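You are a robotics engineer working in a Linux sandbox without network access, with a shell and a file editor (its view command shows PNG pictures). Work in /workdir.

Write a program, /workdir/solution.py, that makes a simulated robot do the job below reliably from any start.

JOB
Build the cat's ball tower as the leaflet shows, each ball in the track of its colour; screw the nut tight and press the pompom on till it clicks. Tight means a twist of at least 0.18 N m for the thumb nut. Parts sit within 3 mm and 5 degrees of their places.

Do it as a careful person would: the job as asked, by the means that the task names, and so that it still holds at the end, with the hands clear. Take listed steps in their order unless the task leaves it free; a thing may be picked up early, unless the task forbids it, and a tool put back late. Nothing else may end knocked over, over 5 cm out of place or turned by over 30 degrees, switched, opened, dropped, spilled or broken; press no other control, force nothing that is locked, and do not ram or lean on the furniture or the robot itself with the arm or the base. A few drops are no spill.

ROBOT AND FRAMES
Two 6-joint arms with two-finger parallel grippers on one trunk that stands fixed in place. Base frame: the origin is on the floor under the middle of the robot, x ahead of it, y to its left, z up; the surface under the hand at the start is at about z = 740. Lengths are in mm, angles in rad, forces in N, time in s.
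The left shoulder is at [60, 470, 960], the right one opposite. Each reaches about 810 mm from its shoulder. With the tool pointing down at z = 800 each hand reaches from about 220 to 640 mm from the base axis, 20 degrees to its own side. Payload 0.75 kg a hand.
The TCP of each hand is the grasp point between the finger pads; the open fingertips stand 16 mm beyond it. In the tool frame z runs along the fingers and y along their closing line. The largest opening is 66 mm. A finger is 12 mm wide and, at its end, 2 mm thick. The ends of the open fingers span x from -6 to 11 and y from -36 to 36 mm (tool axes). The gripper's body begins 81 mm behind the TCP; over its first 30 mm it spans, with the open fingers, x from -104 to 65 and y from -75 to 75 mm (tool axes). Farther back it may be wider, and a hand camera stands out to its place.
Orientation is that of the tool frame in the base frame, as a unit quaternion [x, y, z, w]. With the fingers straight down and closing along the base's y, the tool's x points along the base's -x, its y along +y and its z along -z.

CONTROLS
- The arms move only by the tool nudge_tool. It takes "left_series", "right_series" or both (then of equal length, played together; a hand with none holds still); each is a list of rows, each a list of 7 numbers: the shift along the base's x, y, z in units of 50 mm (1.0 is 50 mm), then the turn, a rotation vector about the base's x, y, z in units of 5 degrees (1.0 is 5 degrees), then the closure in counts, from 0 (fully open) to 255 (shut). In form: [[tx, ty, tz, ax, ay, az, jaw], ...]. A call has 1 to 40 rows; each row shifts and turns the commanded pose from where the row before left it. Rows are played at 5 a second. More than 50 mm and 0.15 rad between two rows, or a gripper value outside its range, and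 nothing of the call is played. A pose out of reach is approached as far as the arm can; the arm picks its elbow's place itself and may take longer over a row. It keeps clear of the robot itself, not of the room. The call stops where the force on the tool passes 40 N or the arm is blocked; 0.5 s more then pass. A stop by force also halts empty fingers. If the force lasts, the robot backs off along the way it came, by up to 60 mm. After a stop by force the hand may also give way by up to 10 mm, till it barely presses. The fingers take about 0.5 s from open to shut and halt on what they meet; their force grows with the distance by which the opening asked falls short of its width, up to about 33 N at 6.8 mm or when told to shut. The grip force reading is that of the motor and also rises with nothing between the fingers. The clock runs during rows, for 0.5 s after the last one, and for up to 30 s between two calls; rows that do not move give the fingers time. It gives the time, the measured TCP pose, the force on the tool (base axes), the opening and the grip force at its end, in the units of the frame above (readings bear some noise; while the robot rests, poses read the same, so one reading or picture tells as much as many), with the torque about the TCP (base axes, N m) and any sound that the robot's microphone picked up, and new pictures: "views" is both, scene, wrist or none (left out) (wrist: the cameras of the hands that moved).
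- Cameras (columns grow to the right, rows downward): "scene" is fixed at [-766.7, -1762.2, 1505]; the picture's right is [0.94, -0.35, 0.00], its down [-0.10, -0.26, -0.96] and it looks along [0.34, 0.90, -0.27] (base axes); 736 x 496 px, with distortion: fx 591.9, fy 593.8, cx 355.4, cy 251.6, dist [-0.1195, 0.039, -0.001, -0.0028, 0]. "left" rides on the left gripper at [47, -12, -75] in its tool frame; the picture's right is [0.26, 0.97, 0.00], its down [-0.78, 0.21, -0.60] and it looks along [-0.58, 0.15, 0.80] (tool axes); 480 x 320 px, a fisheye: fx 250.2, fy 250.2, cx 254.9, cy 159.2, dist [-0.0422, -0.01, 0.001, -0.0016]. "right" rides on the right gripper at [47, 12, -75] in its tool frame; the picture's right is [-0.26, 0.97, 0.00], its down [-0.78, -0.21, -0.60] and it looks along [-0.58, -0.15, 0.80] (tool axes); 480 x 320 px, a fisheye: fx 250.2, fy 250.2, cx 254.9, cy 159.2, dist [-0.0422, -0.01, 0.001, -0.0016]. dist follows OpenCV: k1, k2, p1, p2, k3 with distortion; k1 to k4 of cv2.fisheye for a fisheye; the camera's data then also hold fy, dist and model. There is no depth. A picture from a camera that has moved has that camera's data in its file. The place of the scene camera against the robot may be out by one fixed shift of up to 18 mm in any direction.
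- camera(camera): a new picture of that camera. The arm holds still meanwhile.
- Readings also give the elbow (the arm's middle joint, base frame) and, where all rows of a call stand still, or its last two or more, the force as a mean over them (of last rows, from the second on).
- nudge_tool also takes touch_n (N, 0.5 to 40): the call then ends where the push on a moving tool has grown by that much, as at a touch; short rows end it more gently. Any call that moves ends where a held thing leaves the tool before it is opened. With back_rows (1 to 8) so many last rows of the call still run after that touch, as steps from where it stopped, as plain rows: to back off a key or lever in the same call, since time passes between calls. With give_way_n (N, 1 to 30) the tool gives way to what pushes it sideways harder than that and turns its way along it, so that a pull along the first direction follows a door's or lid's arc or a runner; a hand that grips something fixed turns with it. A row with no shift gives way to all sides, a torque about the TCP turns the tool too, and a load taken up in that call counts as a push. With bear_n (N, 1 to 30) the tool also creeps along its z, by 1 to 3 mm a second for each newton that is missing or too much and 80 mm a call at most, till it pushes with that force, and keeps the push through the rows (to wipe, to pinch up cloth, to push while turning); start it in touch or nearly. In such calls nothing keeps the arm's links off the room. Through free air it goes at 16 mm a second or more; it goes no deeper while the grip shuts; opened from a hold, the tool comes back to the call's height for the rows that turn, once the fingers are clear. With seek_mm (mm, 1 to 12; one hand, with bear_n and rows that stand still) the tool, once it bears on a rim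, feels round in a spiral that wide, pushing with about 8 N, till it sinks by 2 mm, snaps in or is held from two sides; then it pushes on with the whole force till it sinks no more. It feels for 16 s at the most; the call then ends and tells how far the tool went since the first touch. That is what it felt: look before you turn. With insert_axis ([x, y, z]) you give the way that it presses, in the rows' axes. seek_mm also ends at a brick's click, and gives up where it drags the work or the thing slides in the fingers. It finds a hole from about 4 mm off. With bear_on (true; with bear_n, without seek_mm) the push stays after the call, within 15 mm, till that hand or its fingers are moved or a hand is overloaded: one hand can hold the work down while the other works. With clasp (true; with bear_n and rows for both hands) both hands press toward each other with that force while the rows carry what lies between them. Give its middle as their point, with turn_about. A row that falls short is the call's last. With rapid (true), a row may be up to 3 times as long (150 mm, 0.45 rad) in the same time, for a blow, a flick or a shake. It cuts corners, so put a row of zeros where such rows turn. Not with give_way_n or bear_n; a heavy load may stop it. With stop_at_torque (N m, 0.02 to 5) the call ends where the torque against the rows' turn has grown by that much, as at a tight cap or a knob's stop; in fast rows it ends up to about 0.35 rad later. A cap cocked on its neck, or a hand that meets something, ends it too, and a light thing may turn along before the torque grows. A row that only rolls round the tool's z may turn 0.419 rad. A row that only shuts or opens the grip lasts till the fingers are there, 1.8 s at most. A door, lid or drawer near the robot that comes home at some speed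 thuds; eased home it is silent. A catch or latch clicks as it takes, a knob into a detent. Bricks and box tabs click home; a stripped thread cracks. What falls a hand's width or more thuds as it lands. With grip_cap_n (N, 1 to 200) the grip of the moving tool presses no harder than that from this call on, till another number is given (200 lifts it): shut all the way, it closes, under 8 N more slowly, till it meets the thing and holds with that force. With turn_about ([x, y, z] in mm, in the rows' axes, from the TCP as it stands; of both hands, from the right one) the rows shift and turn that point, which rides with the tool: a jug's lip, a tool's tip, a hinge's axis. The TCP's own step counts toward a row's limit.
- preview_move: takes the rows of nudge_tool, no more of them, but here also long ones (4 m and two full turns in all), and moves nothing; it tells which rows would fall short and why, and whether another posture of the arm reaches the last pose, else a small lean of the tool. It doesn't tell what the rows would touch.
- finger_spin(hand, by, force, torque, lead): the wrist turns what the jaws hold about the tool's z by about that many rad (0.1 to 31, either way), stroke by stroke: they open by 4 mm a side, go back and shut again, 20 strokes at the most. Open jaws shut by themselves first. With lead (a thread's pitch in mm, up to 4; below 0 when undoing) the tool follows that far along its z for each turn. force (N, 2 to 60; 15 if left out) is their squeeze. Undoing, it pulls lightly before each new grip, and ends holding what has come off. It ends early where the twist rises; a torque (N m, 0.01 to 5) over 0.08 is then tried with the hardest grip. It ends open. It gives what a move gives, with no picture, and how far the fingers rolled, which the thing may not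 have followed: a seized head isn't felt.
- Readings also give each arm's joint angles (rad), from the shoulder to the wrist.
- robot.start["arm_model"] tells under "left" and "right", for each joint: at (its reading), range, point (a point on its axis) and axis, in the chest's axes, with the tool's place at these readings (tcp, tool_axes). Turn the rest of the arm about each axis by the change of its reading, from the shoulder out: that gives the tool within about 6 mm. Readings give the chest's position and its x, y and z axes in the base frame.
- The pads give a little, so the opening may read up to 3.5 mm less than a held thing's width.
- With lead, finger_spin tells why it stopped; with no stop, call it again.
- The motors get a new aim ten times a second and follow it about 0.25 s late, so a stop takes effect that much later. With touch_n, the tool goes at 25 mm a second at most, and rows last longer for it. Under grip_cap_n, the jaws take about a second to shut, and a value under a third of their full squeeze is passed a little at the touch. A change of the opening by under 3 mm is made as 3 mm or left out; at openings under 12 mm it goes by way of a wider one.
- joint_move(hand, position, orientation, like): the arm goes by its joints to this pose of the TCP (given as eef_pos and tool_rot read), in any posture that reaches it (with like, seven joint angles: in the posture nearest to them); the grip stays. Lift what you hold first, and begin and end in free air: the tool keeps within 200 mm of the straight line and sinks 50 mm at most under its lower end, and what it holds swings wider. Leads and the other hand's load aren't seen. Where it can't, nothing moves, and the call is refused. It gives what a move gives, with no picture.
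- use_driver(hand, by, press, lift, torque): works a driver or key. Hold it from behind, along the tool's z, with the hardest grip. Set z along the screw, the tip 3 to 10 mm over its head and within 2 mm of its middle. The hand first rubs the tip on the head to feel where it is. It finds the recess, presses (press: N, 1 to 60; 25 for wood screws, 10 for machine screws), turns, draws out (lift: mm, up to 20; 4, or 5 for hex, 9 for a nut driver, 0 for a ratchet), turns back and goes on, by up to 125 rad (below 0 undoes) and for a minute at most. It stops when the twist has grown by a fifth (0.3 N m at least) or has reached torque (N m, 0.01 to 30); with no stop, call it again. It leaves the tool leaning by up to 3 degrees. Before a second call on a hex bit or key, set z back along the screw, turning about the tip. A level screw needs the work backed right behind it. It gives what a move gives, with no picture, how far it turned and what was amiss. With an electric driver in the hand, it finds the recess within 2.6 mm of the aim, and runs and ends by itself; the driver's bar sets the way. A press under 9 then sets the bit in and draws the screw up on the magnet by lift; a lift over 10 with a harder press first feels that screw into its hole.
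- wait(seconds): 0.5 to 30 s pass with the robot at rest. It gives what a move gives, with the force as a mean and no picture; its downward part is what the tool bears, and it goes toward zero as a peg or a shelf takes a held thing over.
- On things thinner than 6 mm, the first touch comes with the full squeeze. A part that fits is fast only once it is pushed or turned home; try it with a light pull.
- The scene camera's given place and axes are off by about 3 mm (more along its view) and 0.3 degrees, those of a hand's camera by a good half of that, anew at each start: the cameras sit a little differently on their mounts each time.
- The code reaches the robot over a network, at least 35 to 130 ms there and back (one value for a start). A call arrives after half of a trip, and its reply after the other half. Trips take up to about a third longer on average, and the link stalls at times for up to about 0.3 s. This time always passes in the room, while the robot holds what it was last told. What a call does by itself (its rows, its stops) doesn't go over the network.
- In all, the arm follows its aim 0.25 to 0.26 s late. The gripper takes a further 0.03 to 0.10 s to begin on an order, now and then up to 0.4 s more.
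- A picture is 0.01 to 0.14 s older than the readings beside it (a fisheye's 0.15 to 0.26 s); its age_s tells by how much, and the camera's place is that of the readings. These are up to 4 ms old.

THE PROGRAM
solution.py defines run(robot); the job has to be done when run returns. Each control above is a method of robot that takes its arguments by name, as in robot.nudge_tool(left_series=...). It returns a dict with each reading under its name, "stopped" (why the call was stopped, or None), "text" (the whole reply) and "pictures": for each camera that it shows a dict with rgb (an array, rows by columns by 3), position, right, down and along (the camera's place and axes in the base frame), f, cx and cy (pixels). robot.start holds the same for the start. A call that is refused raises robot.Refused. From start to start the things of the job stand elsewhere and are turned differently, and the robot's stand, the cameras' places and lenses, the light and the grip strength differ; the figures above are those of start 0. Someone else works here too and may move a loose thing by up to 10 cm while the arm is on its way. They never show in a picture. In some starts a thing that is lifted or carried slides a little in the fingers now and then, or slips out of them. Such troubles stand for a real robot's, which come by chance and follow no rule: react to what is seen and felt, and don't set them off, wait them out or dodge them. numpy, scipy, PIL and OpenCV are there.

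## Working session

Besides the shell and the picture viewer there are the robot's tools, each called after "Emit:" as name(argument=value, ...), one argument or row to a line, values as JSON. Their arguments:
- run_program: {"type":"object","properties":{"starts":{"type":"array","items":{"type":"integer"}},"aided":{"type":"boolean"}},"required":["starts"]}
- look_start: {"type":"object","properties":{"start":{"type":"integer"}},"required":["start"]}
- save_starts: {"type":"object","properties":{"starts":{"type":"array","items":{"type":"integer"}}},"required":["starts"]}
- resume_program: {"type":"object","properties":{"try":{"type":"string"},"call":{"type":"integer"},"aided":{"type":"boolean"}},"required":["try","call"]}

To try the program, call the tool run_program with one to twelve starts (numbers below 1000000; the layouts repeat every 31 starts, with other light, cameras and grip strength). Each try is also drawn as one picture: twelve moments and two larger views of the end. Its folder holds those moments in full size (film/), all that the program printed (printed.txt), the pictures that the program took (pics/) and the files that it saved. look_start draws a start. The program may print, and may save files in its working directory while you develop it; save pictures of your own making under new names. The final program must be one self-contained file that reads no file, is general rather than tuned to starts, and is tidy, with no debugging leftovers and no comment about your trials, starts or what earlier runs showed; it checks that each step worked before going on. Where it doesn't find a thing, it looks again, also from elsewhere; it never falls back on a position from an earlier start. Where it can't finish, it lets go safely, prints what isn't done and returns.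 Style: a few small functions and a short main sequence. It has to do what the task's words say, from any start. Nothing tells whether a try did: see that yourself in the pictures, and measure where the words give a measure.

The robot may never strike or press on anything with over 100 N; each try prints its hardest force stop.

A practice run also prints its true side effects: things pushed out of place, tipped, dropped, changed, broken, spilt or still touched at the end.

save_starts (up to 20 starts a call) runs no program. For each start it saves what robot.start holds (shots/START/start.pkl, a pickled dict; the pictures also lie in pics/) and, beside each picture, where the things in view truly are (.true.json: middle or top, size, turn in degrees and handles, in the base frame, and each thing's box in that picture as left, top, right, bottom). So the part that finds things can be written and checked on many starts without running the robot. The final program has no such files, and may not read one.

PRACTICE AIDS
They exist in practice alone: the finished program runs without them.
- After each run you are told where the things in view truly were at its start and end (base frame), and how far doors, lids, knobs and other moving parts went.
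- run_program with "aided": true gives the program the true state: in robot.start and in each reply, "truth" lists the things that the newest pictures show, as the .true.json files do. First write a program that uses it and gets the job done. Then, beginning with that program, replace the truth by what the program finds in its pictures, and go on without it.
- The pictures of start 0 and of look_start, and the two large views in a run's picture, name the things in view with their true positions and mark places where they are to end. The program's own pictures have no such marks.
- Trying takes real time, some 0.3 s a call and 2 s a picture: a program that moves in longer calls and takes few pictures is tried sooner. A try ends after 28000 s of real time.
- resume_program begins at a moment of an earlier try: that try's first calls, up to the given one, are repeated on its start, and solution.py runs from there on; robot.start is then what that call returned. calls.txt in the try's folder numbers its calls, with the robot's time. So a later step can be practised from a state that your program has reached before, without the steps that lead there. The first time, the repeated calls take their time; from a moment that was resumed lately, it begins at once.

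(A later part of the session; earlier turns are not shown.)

Emit:
run_program(
  starts=[2,13,5,22,16,28,10,19],
  aided=true,
)

```text
start 2: the program ran to its end; ended at 1466 s after 697 calls; force stops 0; side effects: none; picture: runs/028_start2/film.png
truly, at the start (base frame, mm): tower base middle [488.0, -33.0, 850.0], turned -90.0 degrees; blue ball middle [632.0, -458.0, 756.0], turned -180.0 degrees; tower spacer middle [330.0, 19.0, 751.0], turned 151.0 degrees; green track middle [477.0, 283.0, 750.0], turned -87.0 degrees; green ball middle [313.0, -46.0, 756.0], turned 168.0 degrees; tower spacer middle [335.0, 284.0, 751.0], turned -91.0 degrees; yellow track middle [525.0, -308.0, 750.0], turned -90.0 degrees; yellow ball middle [363.0, -458.0, 756.0], turned -105.0 degrees; tower spacer middle [490.0, 144.0, 751.0], turned -88.0 degrees; orange track middle [362.0, -211.0, 750.0], turned -92.0 degrees; orange ball middle [418.0, -278.0, 756.0], turned -81.0 degrees; tower spacer middle [544.0, 121.0, 751.0], turned -86.0 degrees; tower roof middle [360.0, 127.0, 749.0], turned -90.0 degrees; thumb nut middle [453.0, -438.0, 747.0], turned -146.0 degrees; pompom teaser middle [277.0, -449.0, 752.0], turned 101.0 degrees; ball stand middle [358.0, -368.0, 744.0], turned -90.0 degrees
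truly, at the end (base frame, mm): tower base middle [486.0, -33.0, 850.0], turned -92.0 degrees; blue ball middle [409.0, -66.0, 766.0], turned -97.0 degrees; green track middle [486.0, -33.0, 799.0], turned -110.0 degrees; green ball middle [459.0, -101.0, 808.0], turned 107.0 degrees; yellow track middle [487.0, -33.0, 841.0], turned -69.0 degrees; yellow ball middle [430.0, -58.0, 850.0], turned -24.0 degrees; orange track middle [487.0, -33.0, 883.0], turned -96.0 degrees; orange ball middle [466.0, -78.0, 892.0], turned -90.0 degrees; tower roof middle [486.0, -33.0, 924.0], turned -72.0 degrees; thumb nut middle [486.0, -33.0, 940.0], turned -126.0 degrees; pompom teaser middle [486.0, -33.0, 990.0], turned -97.0 degrees; dental chew box middle [350.0, -528.0, 756.0], turned -6.0 degrees; kitten food can middle [345.0, -618.0, 759.0], turned -90.0 degrees; puppy biscuit box middle [445.0, -563.0, 759.0], turned -86.0 degrees; ball stand middle [358.0, -368.0, 744.0], turned -90.0 degrees; address label middle [575.0, -553.0, 815.0], turned -90.0 degrees
DONE 697

start 13: the program ran to its end; ended at 1838 s after 823 calls; force stops 0; side effects: none; picture: runs/028_start13/film.png
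truly, at the start (base frame, mm): tower base middle [588.0, -82.0, 850.0], turned -90.0 degrees; blue ball middle [531.0, -480.0, 756.0], turned 145.0 degrees; tower spacer middle [431.0, -24.0, 751.0], turned -100.0 degrees; green track middle [614.0, 273.0, 750.0], turned -7.0 degrees; green ball middle [388.0, -360.0, 756.0], turned -173.0 degrees; tower spacer middle [414.0, 218.0, 751.0], turned -14.0 degrees; yellow track middle [625.0, -357.0, 750.0], turned -90.0 degrees; yellow ball middle [389.0, -497.0, 756.0], turned -177.0 degrees; tower spacer middle [419.0, -86.0, 751.0], turned -88.0 degrees; orange track middle [472.0, -258.0, 750.0], turned -90.0 degrees; orange ball middle [692.0, -495.0, 756.0], turned 87.0 degrees; tower spacer middle [576.0, 102.0, 751.0], turned -112.0 degrees; tower roof middle [460.0, 77.0, 749.0], turned -90.0 degrees; thumb nut middle [768.0, -353.0, 747.0], turned -106.0 degrees; pompom teaser middle [597.0, -220.0, 752.0], turned 176.0 degrees; ball stand middle [458.0, -417.0, 744.0], turned -90.0 degrees
truly, at the end (base frame, mm): tower base middle [503.0, -25.0, 850.0], turned -89.0 degrees; blue ball middle [423.0, -56.0, 766.0], turned -132.0 degrees; green track middle [503.0, -25.0, 799.0], turned -28.0 degrees; green ball middle [436.0, -53.0, 808.0], turned -127.0 degrees; yellow track middle [503.0, -25.0, 841.0], turned -82.0 degrees; yellow ball middle [447.0, -52.0, 850.0], turned -102.0 degrees; orange track middle [504.0, -25.0, 883.0], turned -73.0 degrees; orange ball middle [459.0, -46.0, 892.0], turned 152.0 degrees; tower roof middle [504.0, -25.0, 924.0], turned -101.0 degrees; thumb nut middle [503.0, -25.0, 940.0], turned -70.0 degrees; pompom teaser middle [503.0, -25.0, 990.0], turned -108.0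 degrees; dental chew box middle [450.0, -578.0, 756.0], turned -6.0 degrees; ball stand middle [458.0, -417.0, 744.0], turned -90.0 degrees; kitten food can middle [445.0, -668.0, 759.0], turned -90.0 degrees; puppy biscuit box middle [545.0, -612.0, 759.0], turned -86.0 degrees; address label middle [675.0, -603.0, 815.0], turned -90.0 degrees
Mishap: the right arm was stopped.
DONE 823

start 5: the program ran to its end; ended at 1773 s after 803 calls; force stops 0; side effects: none; picture: runs/028_start5/film.png
truly, at the start (base frame, mm): tower base middle [538.0, -83.0, 850.0], turned -90.0 degrees; blue ball middle [325.0, -367.0, 756.0], turned -140.0 degrees; tower spacer middle [381.0, 221.0, 751.0], turned 40.0 degrees; green track middle [553.0, 201.0, 750.0], turned -177.0 degrees; green ball middle [377.0, -387.0, 762.0], turned -90.0 degrees; tower spacer middle [382.0, 283.0, 751.0], turned 14.0 degrees; yellow track middle [575.0, -358.0, 750.0], turned -90.0 degrees; yellow ball middle [369.0, -123.0, 756.0], turned -92.0 degrees; tower spacer middle [501.0, 70.0, 751.0], turned -94.0 degrees; orange track middle [422.0, -258.0, 750.0], turned -90.0 degrees; orange ball middle [518.0, -488.0, 756.0], turned 79.0 degrees; tower spacer middle [605.0, 59.0, 751.0], turned -84.0 degrees; tower roof middle [379.0, 97.0, 749.0], turned -177.0 degrees; thumb nut middle [366.0, -514.0, 747.0], turned -117.0 degrees; pompom teaser middle [697.0, -379.0, 752.0], turned 37.0 degrees; ball stand middle [408.0, -418.0, 744.0], turned -90.0 degrees
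truly, at the end (base frame, mm): tower base middle [491.0, -39.0, 850.0], turned -90.0 degrees; blue ball middle [443.0, -110.0, 766.0], turned 116.0 degrees; green track middle [492.0, -40.0, 799.0], turned 167.0 degrees; green ball middle [470.0, -109.0, 808.0], turned -71.0 degrees; yellow track middle [491.0, -40.0, 841.0], turned -62.0 degrees; yellow ball middle [435.0, -64.0, 850.0], turned -89.0 degrees; orange track middle [492.0, -40.0, 883.0], turned -77.0 degrees; orange ball middle [448.0, -63.0, 892.0], turned 133.0 degrees; tower roof middle [492.0, -39.0, 924.0], turned -178.0 degrees; thumb nut middle [491.0, -39.0, 940.0], turned -98.0 degrees; pompom teaser middle [491.0, -39.0, 990.0], turned -123.0 degrees; dental chew box middle [400.0, -578.0, 756.0], turned -6.0 degrees; ball stand middle [408.0, -418.0, 744.0], turned -90.0 degrees; kitten food can middle [395.0, -668.0, 759.0], turned -90.0 degrees; puppy biscuit box middle [495.0, -613.0, 759.0], turned -86.0 degrees; address label middle [625.0, -603.0, 815.0], turned -90.0 degrees
Mishap: the left arm was stopped.
DONE 803

start 22: the program ran to its end; ended at 1483 s after 681 calls; force stops 0; side effects: none; picture: runs/028_start22/film.png
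truly, at the start (base frame, mm): tower base middle [488.0, -32.0, 850.0], turned -90.0 degrees; blue ball middle [478.0, -430.0, 756.0], turned -161.0 degrees; tower spacer middle [314.0, 236.0, 751.0], turned 128.0 degrees; green track middle [481.0, 276.0, 750.0], turned -95.0 degrees; green ball middle [320.0, -455.0, 756.0], turned 114.0 degrees; tower spacer middle [306.0, 350.0, 751.0], turned -99.0 degrees; yellow track middle [525.0, -307.0, 750.0], turned -90.0 degrees; yellow ball middle [389.0, -336.0, 762.0], turned -90.0 degrees; tower spacer middle [328.0, -87.0, 751.0], turned 50.0 degrees; orange track middle [365.0, -229.0, 750.0], turned -88.0 degrees; orange ball middle [334.0, -365.0, 760.0], turned 10.0 degrees; tower spacer middle [526.0, 140.0, 751.0], turned -87.0 degrees; tower roof middle [360.0, 127.0, 749.0], turned -90.0 degrees; thumb nut middle [538.0, -456.0, 747.0], turned 80.0 degrees; pompom teaser middle [760.0, -335.0, 752.0], turned -74.0 degrees; ball stand middle [358.0, -367.0, 744.0], turned -90.0 degrees
truly, at the end (base frame, mm): tower base middle [487.0, -30.0, 850.0], turned -94.0 degrees; blue ball middle [408.0, -60.0, 766.0], turned -111.0 degrees; green track middle [487.0, -30.0, 799.0], turned -119.0 degrees; green ball middle [420.0, -55.0, 808.0], turned -155.0 degrees; yellow track middle [487.0, -31.0, 841.0], turned -74.0 degrees; yellow ball middle [429.0, -52.0, 850.0], turned -37.0 degrees; orange track middle [487.0, -30.0, 883.0], turned -98.0 degrees; orange ball middle [466.0, -76.0, 892.0], turned 27.0 degrees; tower roof middle [487.0, -31.0, 924.0], turned -91.0 degrees; thumb nut middle [487.0, -30.0, 940.0], turned 126.0 degrees; pompom teaser middle [487.0, -30.0, 990.0], turned -109.0 degrees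; dental chew box middle [350.0, -528.0, 756.0], turned -6.0 degrees; ball stand middle [357.0, -369.0, 744.0], turned -90.0 degrees; puppy biscuit box middle [445.0, -562.0, 759.0], turned -86.0 degrees; kitten food can middle [345.0, -618.0, 759.0], turned -90.0 degrees; address label middle [575.0, -553.0, 815.0], turned -90.0 degrees
DONE 681

start 16: the program ran to its end; ended at 3408 s after 1420 calls; force stops 0; side effects: none; picture: runs/028_start16/film.png
truly, at the start (base frame, mm): tower base middle [488.0, -33.0, 850.0], turned -90.0 degrees; blue ball middle [314.0, -455.0, 756.0], turned 13.0 degrees; tower spacer middle [323.0, 352.0, 751.0], turned 5.0 degrees; green track middle [484.0, 278.0, 750.0], turned -85.0 degrees; green ball middle [339.0, -365.0, 760.0], turned 11.0 degrees; tower spacer middle [307.0, 252.0, 751.0], turned -16.0 degrees; yellow track middle [537.0, -342.0, 750.0], turned -88.0 degrees; yellow ball middle [389.0, -337.0, 762.0], turned -90.0 degrees; tower spacer middle [322.0, -76.0, 751.0], turned -47.0 degrees; orange track middle [372.0, -208.0, 750.0], turned -90.0 degrees; orange ball middle [389.0, -399.0, 762.0], turned -111.0 degrees; tower spacer middle [309.0, -13.0, 751.0], turned 90.0 degrees; tower roof middle [360.0, 127.0, 749.0], turned -90.0 degrees; thumb nut middle [276.0, -328.0, 747.0], turned 90.0 degrees; pompom teaser middle [748.0, -346.0, 752.0], turned 77.0 degrees; ball stand middle [358.0, -368.0, 744.0], turned -90.0 degrees
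truly, at the end (base frame, mm): tower base middle [481.0, -29.0, 850.0], turned -91.0 degrees; green track middle [482.0, -29.0, 799.0], turned -117.0 degrees; green ball middle [515.0, 37.0, 808.0], turned -18.0 degrees; yellow track middle [481.0, -29.0, 841.0], turned -66.0 degrees; yellow ball middle [424.0, -44.0, 850.0], turned -12.0 degrees; orange track middle [482.0, -29.0, 883.0], turned -85.0 degrees; orange ball middle [439.0, -52.0, 892.0], turned -79.0 degrees; tower roof middle [482.0, -29.0, 924.0], turned -97.0 degrees; thumb nut middle [481.0, -29.0, 940.0], turned -73.0 degrees; pompom teaser middle [481.0, -29.0, 990.0], turned -143.0 degrees; dental chew box middle [350.0, -528.0, 756.0], turned -6.0 degrees; kitten food can middle [345.0, -618.0, 759.0], turned -90.0 degrees; puppy biscuit box middle [445.0, -563.0, 759.0], turned -86.0 degrees; ball stand middle [357.0, -369.0, 744.0], turned -90.0 degrees; address label middle [575.0, -553.0, 815.0], turned -90.0 degrees; label feeder middle [601.0, -553.0, 777.0], turned -90.0 degrees
Mishap: the spacer did not go over the post.
Mishap: the spacer did not go over the post.
Mishap: the orange track did not go over the post.
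Mishap: the orange track did not go over the post.
Mishap: the cap is no longer where it was.
Mishap: the right arm was stopped.
Mishap: the right arm was stopped.
DONE 1420

start 28: the program ran to its end; ended at 1569 s after 708 calls; force stops 0; side effects: none; picture: runs/028_start28/film.png
truly, at the start (base frame, mm): tower base middle [438.0, -32.0, 850.0], turned -90.0 degrees; blue ball middle [606.0, -357.0, 756.0], turned -166.0 degrees; tower spacer middle [267.0, 340.0, 751.0], turned -119.0 degrees; green track middle [436.0, 274.0, 750.0], turned -90.0 degrees; green ball middle [282.0, -361.0, 760.0], turned 130.0 degrees; tower spacer middle [301.0, 261.0, 751.0], turned -38.0 degrees; yellow track middle [475.0, -307.0, 750.0], turned -90.0 degrees; yellow ball middle [271.0, -88.0, 756.0], turned -110.0 degrees; tower spacer middle [498.0, 125.0, 751.0], turned 124.0 degrees; orange track middle [306.0, -221.0, 750.0], turned -86.0 degrees; orange ball middle [237.0, -447.0, 756.0], turned -145.0 degrees; tower spacer middle [282.0, -26.0, 751.0], turned 37.0 degrees; tower roof middle [310.0, 127.0, 749.0], turned -90.0 degrees; thumb nut middle [448.0, -425.0, 747.0], turned -170.0 degrees; pompom teaser middle [594.0, -458.0, 752.0], turned -175.0 degrees; ball stand middle [296.0, -382.0, 744.0], turned -73.0 degrees
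truly, at the end (base frame, mm): tower base middle [437.0, -31.0, 850.0], turned -91.0 degrees; blue ball middle [434.0, -117.0, 766.0], turned -129.0 degrees; green track middle [438.0, -31.0, 799.0], turned -117.0 degrees; green ball middle [410.0, -100.0, 808.0], turned 137.0 degrees; yellow track middle [438.0, -32.0, 841.0], turned -64.0 degrees; yellow ball middle [415.0, -88.0, 850.0], turned -133.0 degrees; orange track middle [438.0, -32.0, 883.0], turned -84.0 degrees; orange ball middle [395.0, -55.0, 892.0], turned 2.0 degrees; tower roof middle [438.0, -31.0, 924.0], turned -85.0 degrees; thumb nut middle [437.0, -31.0, 940.0], turned -158.0 degrees; pompom teaser middle [437.0, -31.0, 990.0], turned -118.0 degrees; dental chew box middle [300.0, -528.0, 756.0], turned -6.0 degrees; puppy biscuit box middle [395.0, -562.0, 759.0], turned -86.0 degrees; address label middle [525.0, -553.0, 815.0], turned -90.0 degrees; ball stand middle [296.0, -382.0, 744.0], turned -73.0 degrees; kitten food can middle [295.0, -618.0, 759.0], turned -90.0 degrees
Mishap: the yellow ball is not seen in its place.
DONE 708

start 10: the program ran to its end; ended at 1214 s after 377 calls; force stops 0; side effects: wj yellow ball on the floor; picture: runs/028_start10/film.png
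truly, at the start (base frame, mm): tower base middle [538.0, -83.0, 850.0], turned -90.0 degrees; blue ball middle [316.0, -399.0, 756.0], turned 115.0 degrees; tower spacer middle [371.0, 309.0, 751.0], turned 80.0 degrees; green track middle [550.0, 212.0, 750.0], turned -90.0 degrees; green ball middle [439.0, -513.0, 756.0], turned 36.0 degrees; tower spacer middle [415.0, 223.0, 751.0], turned 22.0 degrees; yellow track middle [575.0, -358.0, 750.0], turned -90.0 degrees; yellow ball middle [347.0, -138.0, 756.0], turned -73.0 degrees; tower spacer middle [544.0, 70.0, 751.0], turned -93.0 degrees; orange track middle [422.0, -258.0, 750.0], turned -90.0 degrees; orange ball middle [356.0, -514.0, 756.0], turned 167.0 degrees; tower spacer middle [614.0, 75.0, 751.0], turned -85.0 degrees; tower roof middle [396.0, 108.0, 749.0], turned -99.0 degrees; thumb nut middle [612.0, -497.0, 747.0], turned 94.0 degrees; pompom teaser middle [523.0, -514.0, 752.0], turned 171.0 degrees; ball stand middle [408.0, -418.0, 744.0], turned -90.0 degrees
truly, at the end (base frame, mm): tower base middle [418.0, -112.0, 850.0], turned -76.0 degrees; blue ball middle [333.0, -127.0, 766.0], turned -36.0 degrees; tower spacer middle [417.0, -112.0, 778.0], turned 66.0 degrees; green track middle [478.0, 27.0, 766.0], turned -140.0 degrees; green ball middle [439.0, -513.0, 756.0], turned 36.0 degrees; tower spacer middle [415.0, 223.0, 751.0], turned 22.0 degrees; yellow track middle [575.0, -358.0, 750.0], turned -90.0 degrees; tower spacer middle [575.0, 111.0, 751.0], turned -108.0 degrees; orange track middle [413.0, -291.0, 750.0], turned -88.0 degrees; orange ball middle [356.0, -514.0, 756.0], turned 167.0 degrees; tower spacer middle [614.0, 75.0, 751.0], turned -85.0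 degrees; tower roof middle [396.0, 108.0, 749.0], turned -99.0 degrees; thumb nut middle [612.0, -497.0, 747.0], turned 94.0 degrees; pompom teaser middle [523.0, -514.0, 752.0], turned 171.0 degrees; dental chew box middle [400.0, -578.0, 756.0], turned -6.0 degrees; ball stand middle [408.0, -418.0, 744.0], turned -90.0 degrees
Mishap: the left arm was stopped.
Mishap: the green track is no longer where it was.
Mishap: the green track is no longer where it was.
Mishap: the green track is no longer where it was.
Mishap: the green track is no longer where it was.
FAILED stack green track

start 19: the program ran to its end; ended at 1537 s after 713 calls; force stops 0; side effects: none; picture: runs/028_start19/film.png
truly, at the start (base frame, mm): tower base middle [488.0, -33.0, 850.0], turned -90.0 degrees; blue ball middle [297.0, -463.0, 756.0], turned -11.0 degrees; tower spacer middle [341.0, 316.0, 751.0], turned -20.0 degrees; green track middle [500.0, 262.0, 750.0], turned -90.0 degrees; green ball middle [310.0, -30.0, 756.0], turned -94.0 degrees; tower spacer middle [279.0, 372.0, 751.0], turned -102.0 degrees; yellow track middle [525.0, -308.0, 750.0], turned -90.0 degrees; yellow ball middle [288.0, -328.0, 756.0], turned -99.0 degrees; tower spacer middle [496.0, 122.0, 751.0], turned -110.0 degrees; orange track middle [364.0, -217.0, 750.0], turned -88.0 degrees; orange ball middle [414.0, -461.0, 756.0], turned -96.0 degrees; tower spacer middle [574.0, 121.0, 751.0], turned -96.0 degrees; tower roof middle [348.0, 140.0, 749.0], turned -96.0 degrees; thumb nut middle [491.0, -438.0, 747.0], turned -145.0 degrees; pompom teaser middle [705.0, -349.0, 752.0], turned -60.0 degrees; ball stand middle [358.0, -368.0, 744.0], turned -90.0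 degrees
truly, at the end (base frame, mm): tower base middle [487.0, -32.0, 850.0], turned -91.0 degrees; blue ball middle [409.0, -67.0, 766.0], turned 77.0 degrees; green track middle [488.0, -33.0, 799.0], turned -122.0 degrees; green ball middle [457.0, -99.0, 808.0], turned -112.0 degrees; yellow track middle [488.0, -32.0, 841.0], turned -60.0 degrees; yellow ball middle [461.0, -88.0, 850.0], turned -173.0 degrees; orange track middle [488.0, -32.0, 883.0], turned -87.0 degrees; orange ball middle [442.0, -52.0, 892.0], turned -10.0 degrees; tower spacer middle [488.0, -32.0, 904.0], turned -113.0 degrees; tower roof middle [488.0, -32.0, 924.0], turned -93.0 degrees; thumb nut middle [487.0, -32.0, 940.0], turned -128.0 degrees; pompom teaser middle [487.0, -32.0, 990.0], turned -98.0 degrees; dental chew box middle [350.0, -528.0, 756.0], turned -6.0 degrees; ball stand middle [358.0, -368.0, 744.0], turned -90.0 degrees; puppy biscuit box middle [445.0, -563.0, 759.0], turned -86.0 degrees; kitten food can middle [345.0, -618.0, 759.0], turned -90.0 degrees
DONE 713
```

```bash
cd /workdir; grep -v "sink\|cand\|haul" runs/028_start10/out.txt | cut -c1-250 | sed -n 3,70p; grep haul runs/028_start10/out.txt | cut -c1-100 | awk 'NR%3==1'
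```

```text
== state survey call 44
place tower [-60.  36.   0.] 51.097506042564305 -15.043119491732 []
  tower base [ 0.47 -0.14] 1.0
  closed 11.6
  tower base [-2.44 -6.1 ] 1.0
spacer [(0.17, 'left'), (0.17, 'left'), (0.23, 'left')]
  tower base [-0.1 -0.1] 1.0
  sight spacer [-0.77 -0.05  0.  ] 1.0
  sight spacer [ 0.09 -0.51  0.  ] 0.95
  sight spacer [-0.24  0.3   0.  ] 0.92
  at grip [ 0.14 -0.01 -1.16] [-0.6  0.4  1.6]
  closed 32.3
  inhand [ 0.45 -0.09 -1.62]
  carry 36 [42, 42, 42, 42, 42, 42, 42, 42, 42, 42, 42, 42, 226, 230] True
  inhand [-0.12  0.35  1.24] 32.3
  seat [ 0.21 -1.31  0.92] [-0.5 -0.3  0.6]
  truth [('tower base', [479.0, -51.0, 850.0], 0), ('tower spacer', [479.0, -51.0, 778.0], 0)]
blue ball right 0.5337830092703568 20 30
  sight blue ball [-0.82 -0.44  0.  ] 1.0
  sight blue ball [-0.41 -0.24  0.  ] 1.0
  sight blue ball [-0.09 -0.04  0.  ] 1.0
  at grip [ 0.38  0.02 -0.44] [ 1.4  0.3 -1.6]
  closed 30.4
  carry 26 [42, 42, 42, 42, 42, 42, 42, 42, 42, 42, 42, 42] True
  ball [ 0.31 -1.16 -0.52] [-0.5 -1.7  0.6] 30.4
green track [(0.96, 'left'), (8.97, 'left')]
  tower base [-0.04 -0.5 ] 1.0
  sight green track [ 0.27 -1.68  0.  ] 0.9
  sight green track [-0.18 -0.58  0.  ] 0.93
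  sight green track [-0.05 -0.05  0.  ] 0.98
  at grip [-0.43  0.02 -0.23] [-2.5  1.7  0.8]
  closed 29.4
  inhand [ 0.15 -0.17  0.09]
  carry 29 [235, 235, 235, 235, 235, 235, 235, 235, 235, 235, 235] True
  inhand [-1.4   0.31  1.68] 28.7
   #144 nudge_tool 382.4 None ['heard: thud']
   #154 nudge_tool 398.2 stopped in row 6 (left hand): the held thing left the tool; the commanded pose is now the measured one ['stopped in row 6 (left hand): the held thing left the tool; the commanded pose is now the measured one']
MISHAP the left arm was stopped
  tower base [-61.14 -60.67] 0.78
  tower base [ 0.12 -0.75] 0.74
parts [('green track', array([482.,  27., 740.])), ('yellow track', array([ 574., -353.,  740.])), ('orange track', array([ 412., -287.,  740.])), ('roof', array([393., 112., 740.])), ('green ball', array([ 439., -510.,  741.])), ('orange ball', arra
green track [(0.4, 'left'), (1.01, 'left'), (1.52, 'right')]
  tower base [-0.03 -0.13] 0.78
MISHAP the green track is no longer where it was
  tower base [0.57 0.1 ] 0.74
  tower base [-0.93  0.09] 0.74
parts [('green track', array([480.,  28., 740.])), ('yellow track', array([ 574., -353.,  740.])), ('orange track', array([ 412., -287.,  740.])), ('roof', array([393., 111., 740.])), ('green ball', array([ 439., -510.,  740.])), ('yellow ball', arra
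green track [(0.4, 'left'), (0.91, 'left'), (1.35, 'right')]
  tower base [ 0.17 -0.48] 0.78
MISHAP the green track is no longer where it was
  tower base [-0.12  0.47] 0.74
  tower base [-0.08  0.55] 0.74
parts [('green track', array([481.,  28., 740.])), ('yellow track', array([ 574., -353.,  740.])), ('orange track', array([ 412., -287.,  740.])), ('roof', array([393., 111., 740.])), ('green ball', array([ 439., -510.,  741.])), ('orange ball', arra
green track [(0.4, 'left'), (0.97, 'left'), (1.45, 'right')]
  tower base [ 0.6  -0.49] 0.8
MISHAP the green track is no longer where it was
  tower base [-0.49 -0.29] 0.74
  tower base [-0.39 -0.12] 0.74
parts [('green track', array([481.,  27., 740.])), ('yellow track', array([ 574., -353.,  740.])), ('orange track', array([ 412., -287.,  740.])), ('roof', array([392., 111., 740.])), ('green ball', array([ 439., -510.,  741.])), ('yellow ball', arra
green track [(0.4, 'left'), (0.99, 'left'), (1.45, 'right')]
  tower base [0.55 0.19] 0.78
MISHAP the green track is no longer where it was
FAILED stack green track
  haul [ 60.32 -35.95  -0.02] [-1.55  0.89  4.  ] [ 0.7 -2.   1.5] 11.6
  haul [ 55.76 -32.19  -0.31] [-4.82  2.53  4.  ] [ 4.5 -2.2  0.8] 11.6
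  haul [ 42.17 -20.57  -1.52] [-5.42  1.75  4.  ] [ 4.8 -4.6 -2.6] 11.6
  haul [ 33.94 -13.56  -2.21] [-7.91  1.79  4.  ] [ 9.4 -0.8 -0.9] 11.2
  haul [18.16 -5.08 -2.89] [-8.23  1.14  4.  ] [ 7.5 -2.  -0.2] 9.9
  haul [ 2.37  1.62 -3.87] [-8.78  0.03  4.  ] [ 8.5 -0.7 -0.8] 9.2
```

```bash
cd /workdir; for s in 13 5 28; do echo "== $s"; grep -v "sink\|cand" runs/028_start$s/out.txt | grep -B5 -A14 MISHAP | cut -c1-260 | grep -v "^parts"; done
```

```text
== 13
  sight pompom [-0.08 -0.27  0.  ] 1.0
  at grip [ 0.28 -0.13 -1.11] [-2.1 -2.   0.2]
  closed 20.3
  carry 88 [42, 42, 42, 98, 142, 154, 154, 154, 154, 154, 154, 154, 154, 154, 154, 154, 154, 154, 154, 154, 154, 154] False
   #716 nudge_tool 1556.6 stopped in row 5 (right hand): the held thing left the tool; the commanded pose is now the measured one ['stopped in row 5 (right hand): the held thing left the tool; the commanded pose is now the measured one']
MISHAP the right arm was stopped
  tower nut [-0.18  0.44] 1.0
  tower nut [-0.27  0.39] 0.9
  tower nut [ 0.05 -0.89] 0.94
  sight cap [0.4  0.07 0.  ] 1
  sight pompom [-0.5  -0.47  0.  ] 1.0
  teaser [ 600.41 -210.67  740.  ] [ 544.09 -207.23  740.  ] 56.42966315157936 176.51219920376215 [('pompom teaser', [565.0, -217.0, 751.0], 90.0, 91)]
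  options [(np.float64(0.03), 44), (np.float64(0.18), 36), (np.float64(0.34), 28)]
  sight cap [-0.35  0.04  0.  ] 1
  sight cap [ 0.3  -0.15  0.  ] 1
  sight cap [0.25 0.1  0.  ] 1
  at grip [0.09 0.64 0.83] [-1.7 -0.9  0.4]
  closed 22.6
  truth 46.73678115883113 [ 0.71  0.5   1.29  0.38  0.66 -0.65] [506.56 -18.56 976.51] [506.94 -18.48 740.  ] [('tower base', [503.0, -25.0, 850.0], -89.0, 0), ('pompom teaser', [503.0, -24.0, 1018.0], -108.0, 1)]
== 5
  at grip [ 0.34 -0.74  1.14] [-1.3  0.5  1.4]
  closed 26.0
  inhand [-0.73 -0.88  0.26]
  carry 22 [235, 235, 235, 235, 235, 235, 235] True
   #414 nudge_tool 914.2 stopped in row 3 (left hand): the held thing left the tool; the commanded pose is now the measured one ['stopped in row 3 (left hand): the held thing left the tool; the commanded pose is now the measured one']
MISHAP the left arm was stopped
  tower orange track [ 1.01 -1.33] 0.62
  tower orange track [-1.05  0.11] 0.68
roof [(0.25, 'left'), (0.25, 'left'), (0.33, 'right')]
  tower orange track [0.57 1.77] 0.67
  sight roof [-1.06 -0.45  0.  ] 1.0
  sight roof [0.06 0.2  0.  ] 1.0
  sight roof [ 0.08 -0.09  0.  ] 1.0
  at grip [ 0.96 -0.4  -0.39] [-1.3  1.5  0.7]
  closed 28.1
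  inhand [-1.36 -0.02  0.58]
  carry 22 [235, 235, 235, 235, 235, 235, 235] True
  inhand [-1.4  -0.05  0.13] 28.1
  seat [ 0.54 -0.8   0.19] [-1.   1.4  2.7]
== 28
  sight yellow ball [ 0.72 -0.6   0.  ] 0.76
  at grip [-1.14 -0.14 -0.86] [0.6 0.9 0.5]
  closed 30.4
  carry 18 [42, 42, 70, 110, 118, 118, 118] True
  ball [-1.04  0.63  0.32] [0.1 0.1 1. ] 30.4
MISHAP the yellow ball is not seen in its place
  tower yellow track [ 0.77 -0.89] 0.68
  tower yellow track [-0.64  0.72] 0.7
orange track [(0.24, 'right'), (0.57, 'right'), (1.04, 'left')]
  tower yellow track [ 0.14 -0.76] 0.7
  sight orange track [ 0.71 -0.52  0.  ] 0.73
  sight orange track [-0.66  0.04  0.  ] 0.6
  sight orange track [-0.32 -1.01  0.  ] 0.49
  at grip [0.6  1.68 0.14] [-0.7 -0.4  1.2]
  closed 28.9
  inhand [ 0.25  1.25 -1.83]
  carry 26 [235, 235, 235, 235, 235, 235, 235, 235, 235] True
  inhand [-0.18  1.9  -5.5 ] 28.9
  seat [-0.53 -0.09  0.82] [-3.9 -5.7  4.8]
```

```bash
cd /workdir && ls && wc -l src/*.py && cat dev/build.sh && cat tmp/exp.py && cat dev/rec.py
```

```text
__pycache__
dev
pics
runs
shots
solution.py
src
start0
tmp
   78 src/a_head.py
  234 src/b_arm.py
  250 src/c_view.py
  215 src/d_scene.py
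  286 src/e_steps.py
  213 src/f_finish.py
   69 src/g_main.py
 1345 total
#!/bin/bash
# dev build: src + recorder + experiment [state.pkl to embed as STATE]
cd /workdir; cat src/*.py dev/rec.py ${1:-tmp/exp.py} > solution.py
if [ -n "$2" ]; then python -c "
import sys,base64,zlib,pickle; b=open('$2','rb').read(); print('STATE=%r'%base64.b64encode(zlib.compress(b))); print('resume at call',pickle.loads(b)['n'],file=sys.stderr)" >> solution.py; fi
python -m py_compile solution.py
def run(robot):
    robot=Rec(robot)
    try:
        build(Scene(robot)); log('DONE'); print('DONE',robot.n)
    except Failed as e: log('FAILED',e); print('FAILED',e)
    finally: dump()
# ---- development recorder (not part of the final program)
import pickle as _pk, sys as _sys
np.set_printoptions(suppress=True,linewidth=200,precision=2)
_out=open('out.txt','w'); REC=[]
def log(*a): _out.write(' '.join(map(str,a))+'\n'); _out.flush()
class Rec:
    def __init__(s,robot): s._r=robot; s.start=robot.start; s.Refused=robot.Refused; s.n=0; s.truth=robot.start.get('truth'); REC.append(('start',{},robot.start))
    def __getattr__(s,name):
        def call(**kw):
            r=getattr(s._r,name)(**kw); s.n+=1; REC.append((name,kw,r))
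            if r.get('truth'): s.truth=r['truth']
            extra=[l for l in r['text'].split('\n') if not l.startswith(('time_s','left_','right_','chest','head','left joints','right joints','taken','truth'))]
            if r['stopped'] or extra: log('   #%d'%s.n,name,r.get('time_s'),r['stopped'],extra)
            return r
        return call
def dump(): _pk.dump(REC,open('rec.pkl','wb'))
def true_at(robot,name,near=None):
    c=[t for t in robot.truth if t['name']==name]
    if not c: return None
    t=min(c,key=lambda t:0 if near is None else apart(t['centre'],near)); return t
KINDS={k.name:k for k in [BASE,*TRACKS,*BALLS,ROOF,SPACER,NUT,CAP,POMPOM,STAND]}
def save_state(sc,name):
    rb=sc.left.robot
    st=dict(n=rb.n,arms=[{k:v for k,v in a.__dict__.items() if k not in('robot','reply')} for a in sc.arms],
      sc={k:v for k,v in sc.__dict__.items() if k not in('left','right','arms','stack','parts','wanted')},
      stack=[k.name for k in sc.stack],wanted=[k.name for k in sc.wanted],parts=[(p.kind.name,p.place) for p in sc.parts])
    _pk.dump(st,open('state_%s.pkl'%name,'wb')); log('== state',name,'call',rb.n)
def load_state(robot,blob):
    import base64,zlib
    st=_pk.loads(zlib.decompress(base64.b64decode(blob))); sc=Scene.__new__(Scene); sc.__dict__.update(st['sc']); arms=[]
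    for d in st['arms']:
        a=Arm.__new__(Arm); a.__dict__.update(d); a.robot=robot; a.reply=robot.start; arms.append(a)
    sc.left,sc.right=sc.arms=tuple(arms); sc.stack=[KINDS[n] for n in st['stack']]; sc.wanted=[KINDS[n] for n in st['wanted']]
    sc.parts=[Part(KINDS[n],p) for n,p in st['parts']]; robot.n=st['n']; return sc
def tr(arm,*names):
    arm.look(); return [(t['name'],t['centre'],t['yaw'],t['tilt']) for t in arm.robot.truth or [] if 'centre' in t and any(n in t['name'] for n in names)]
```

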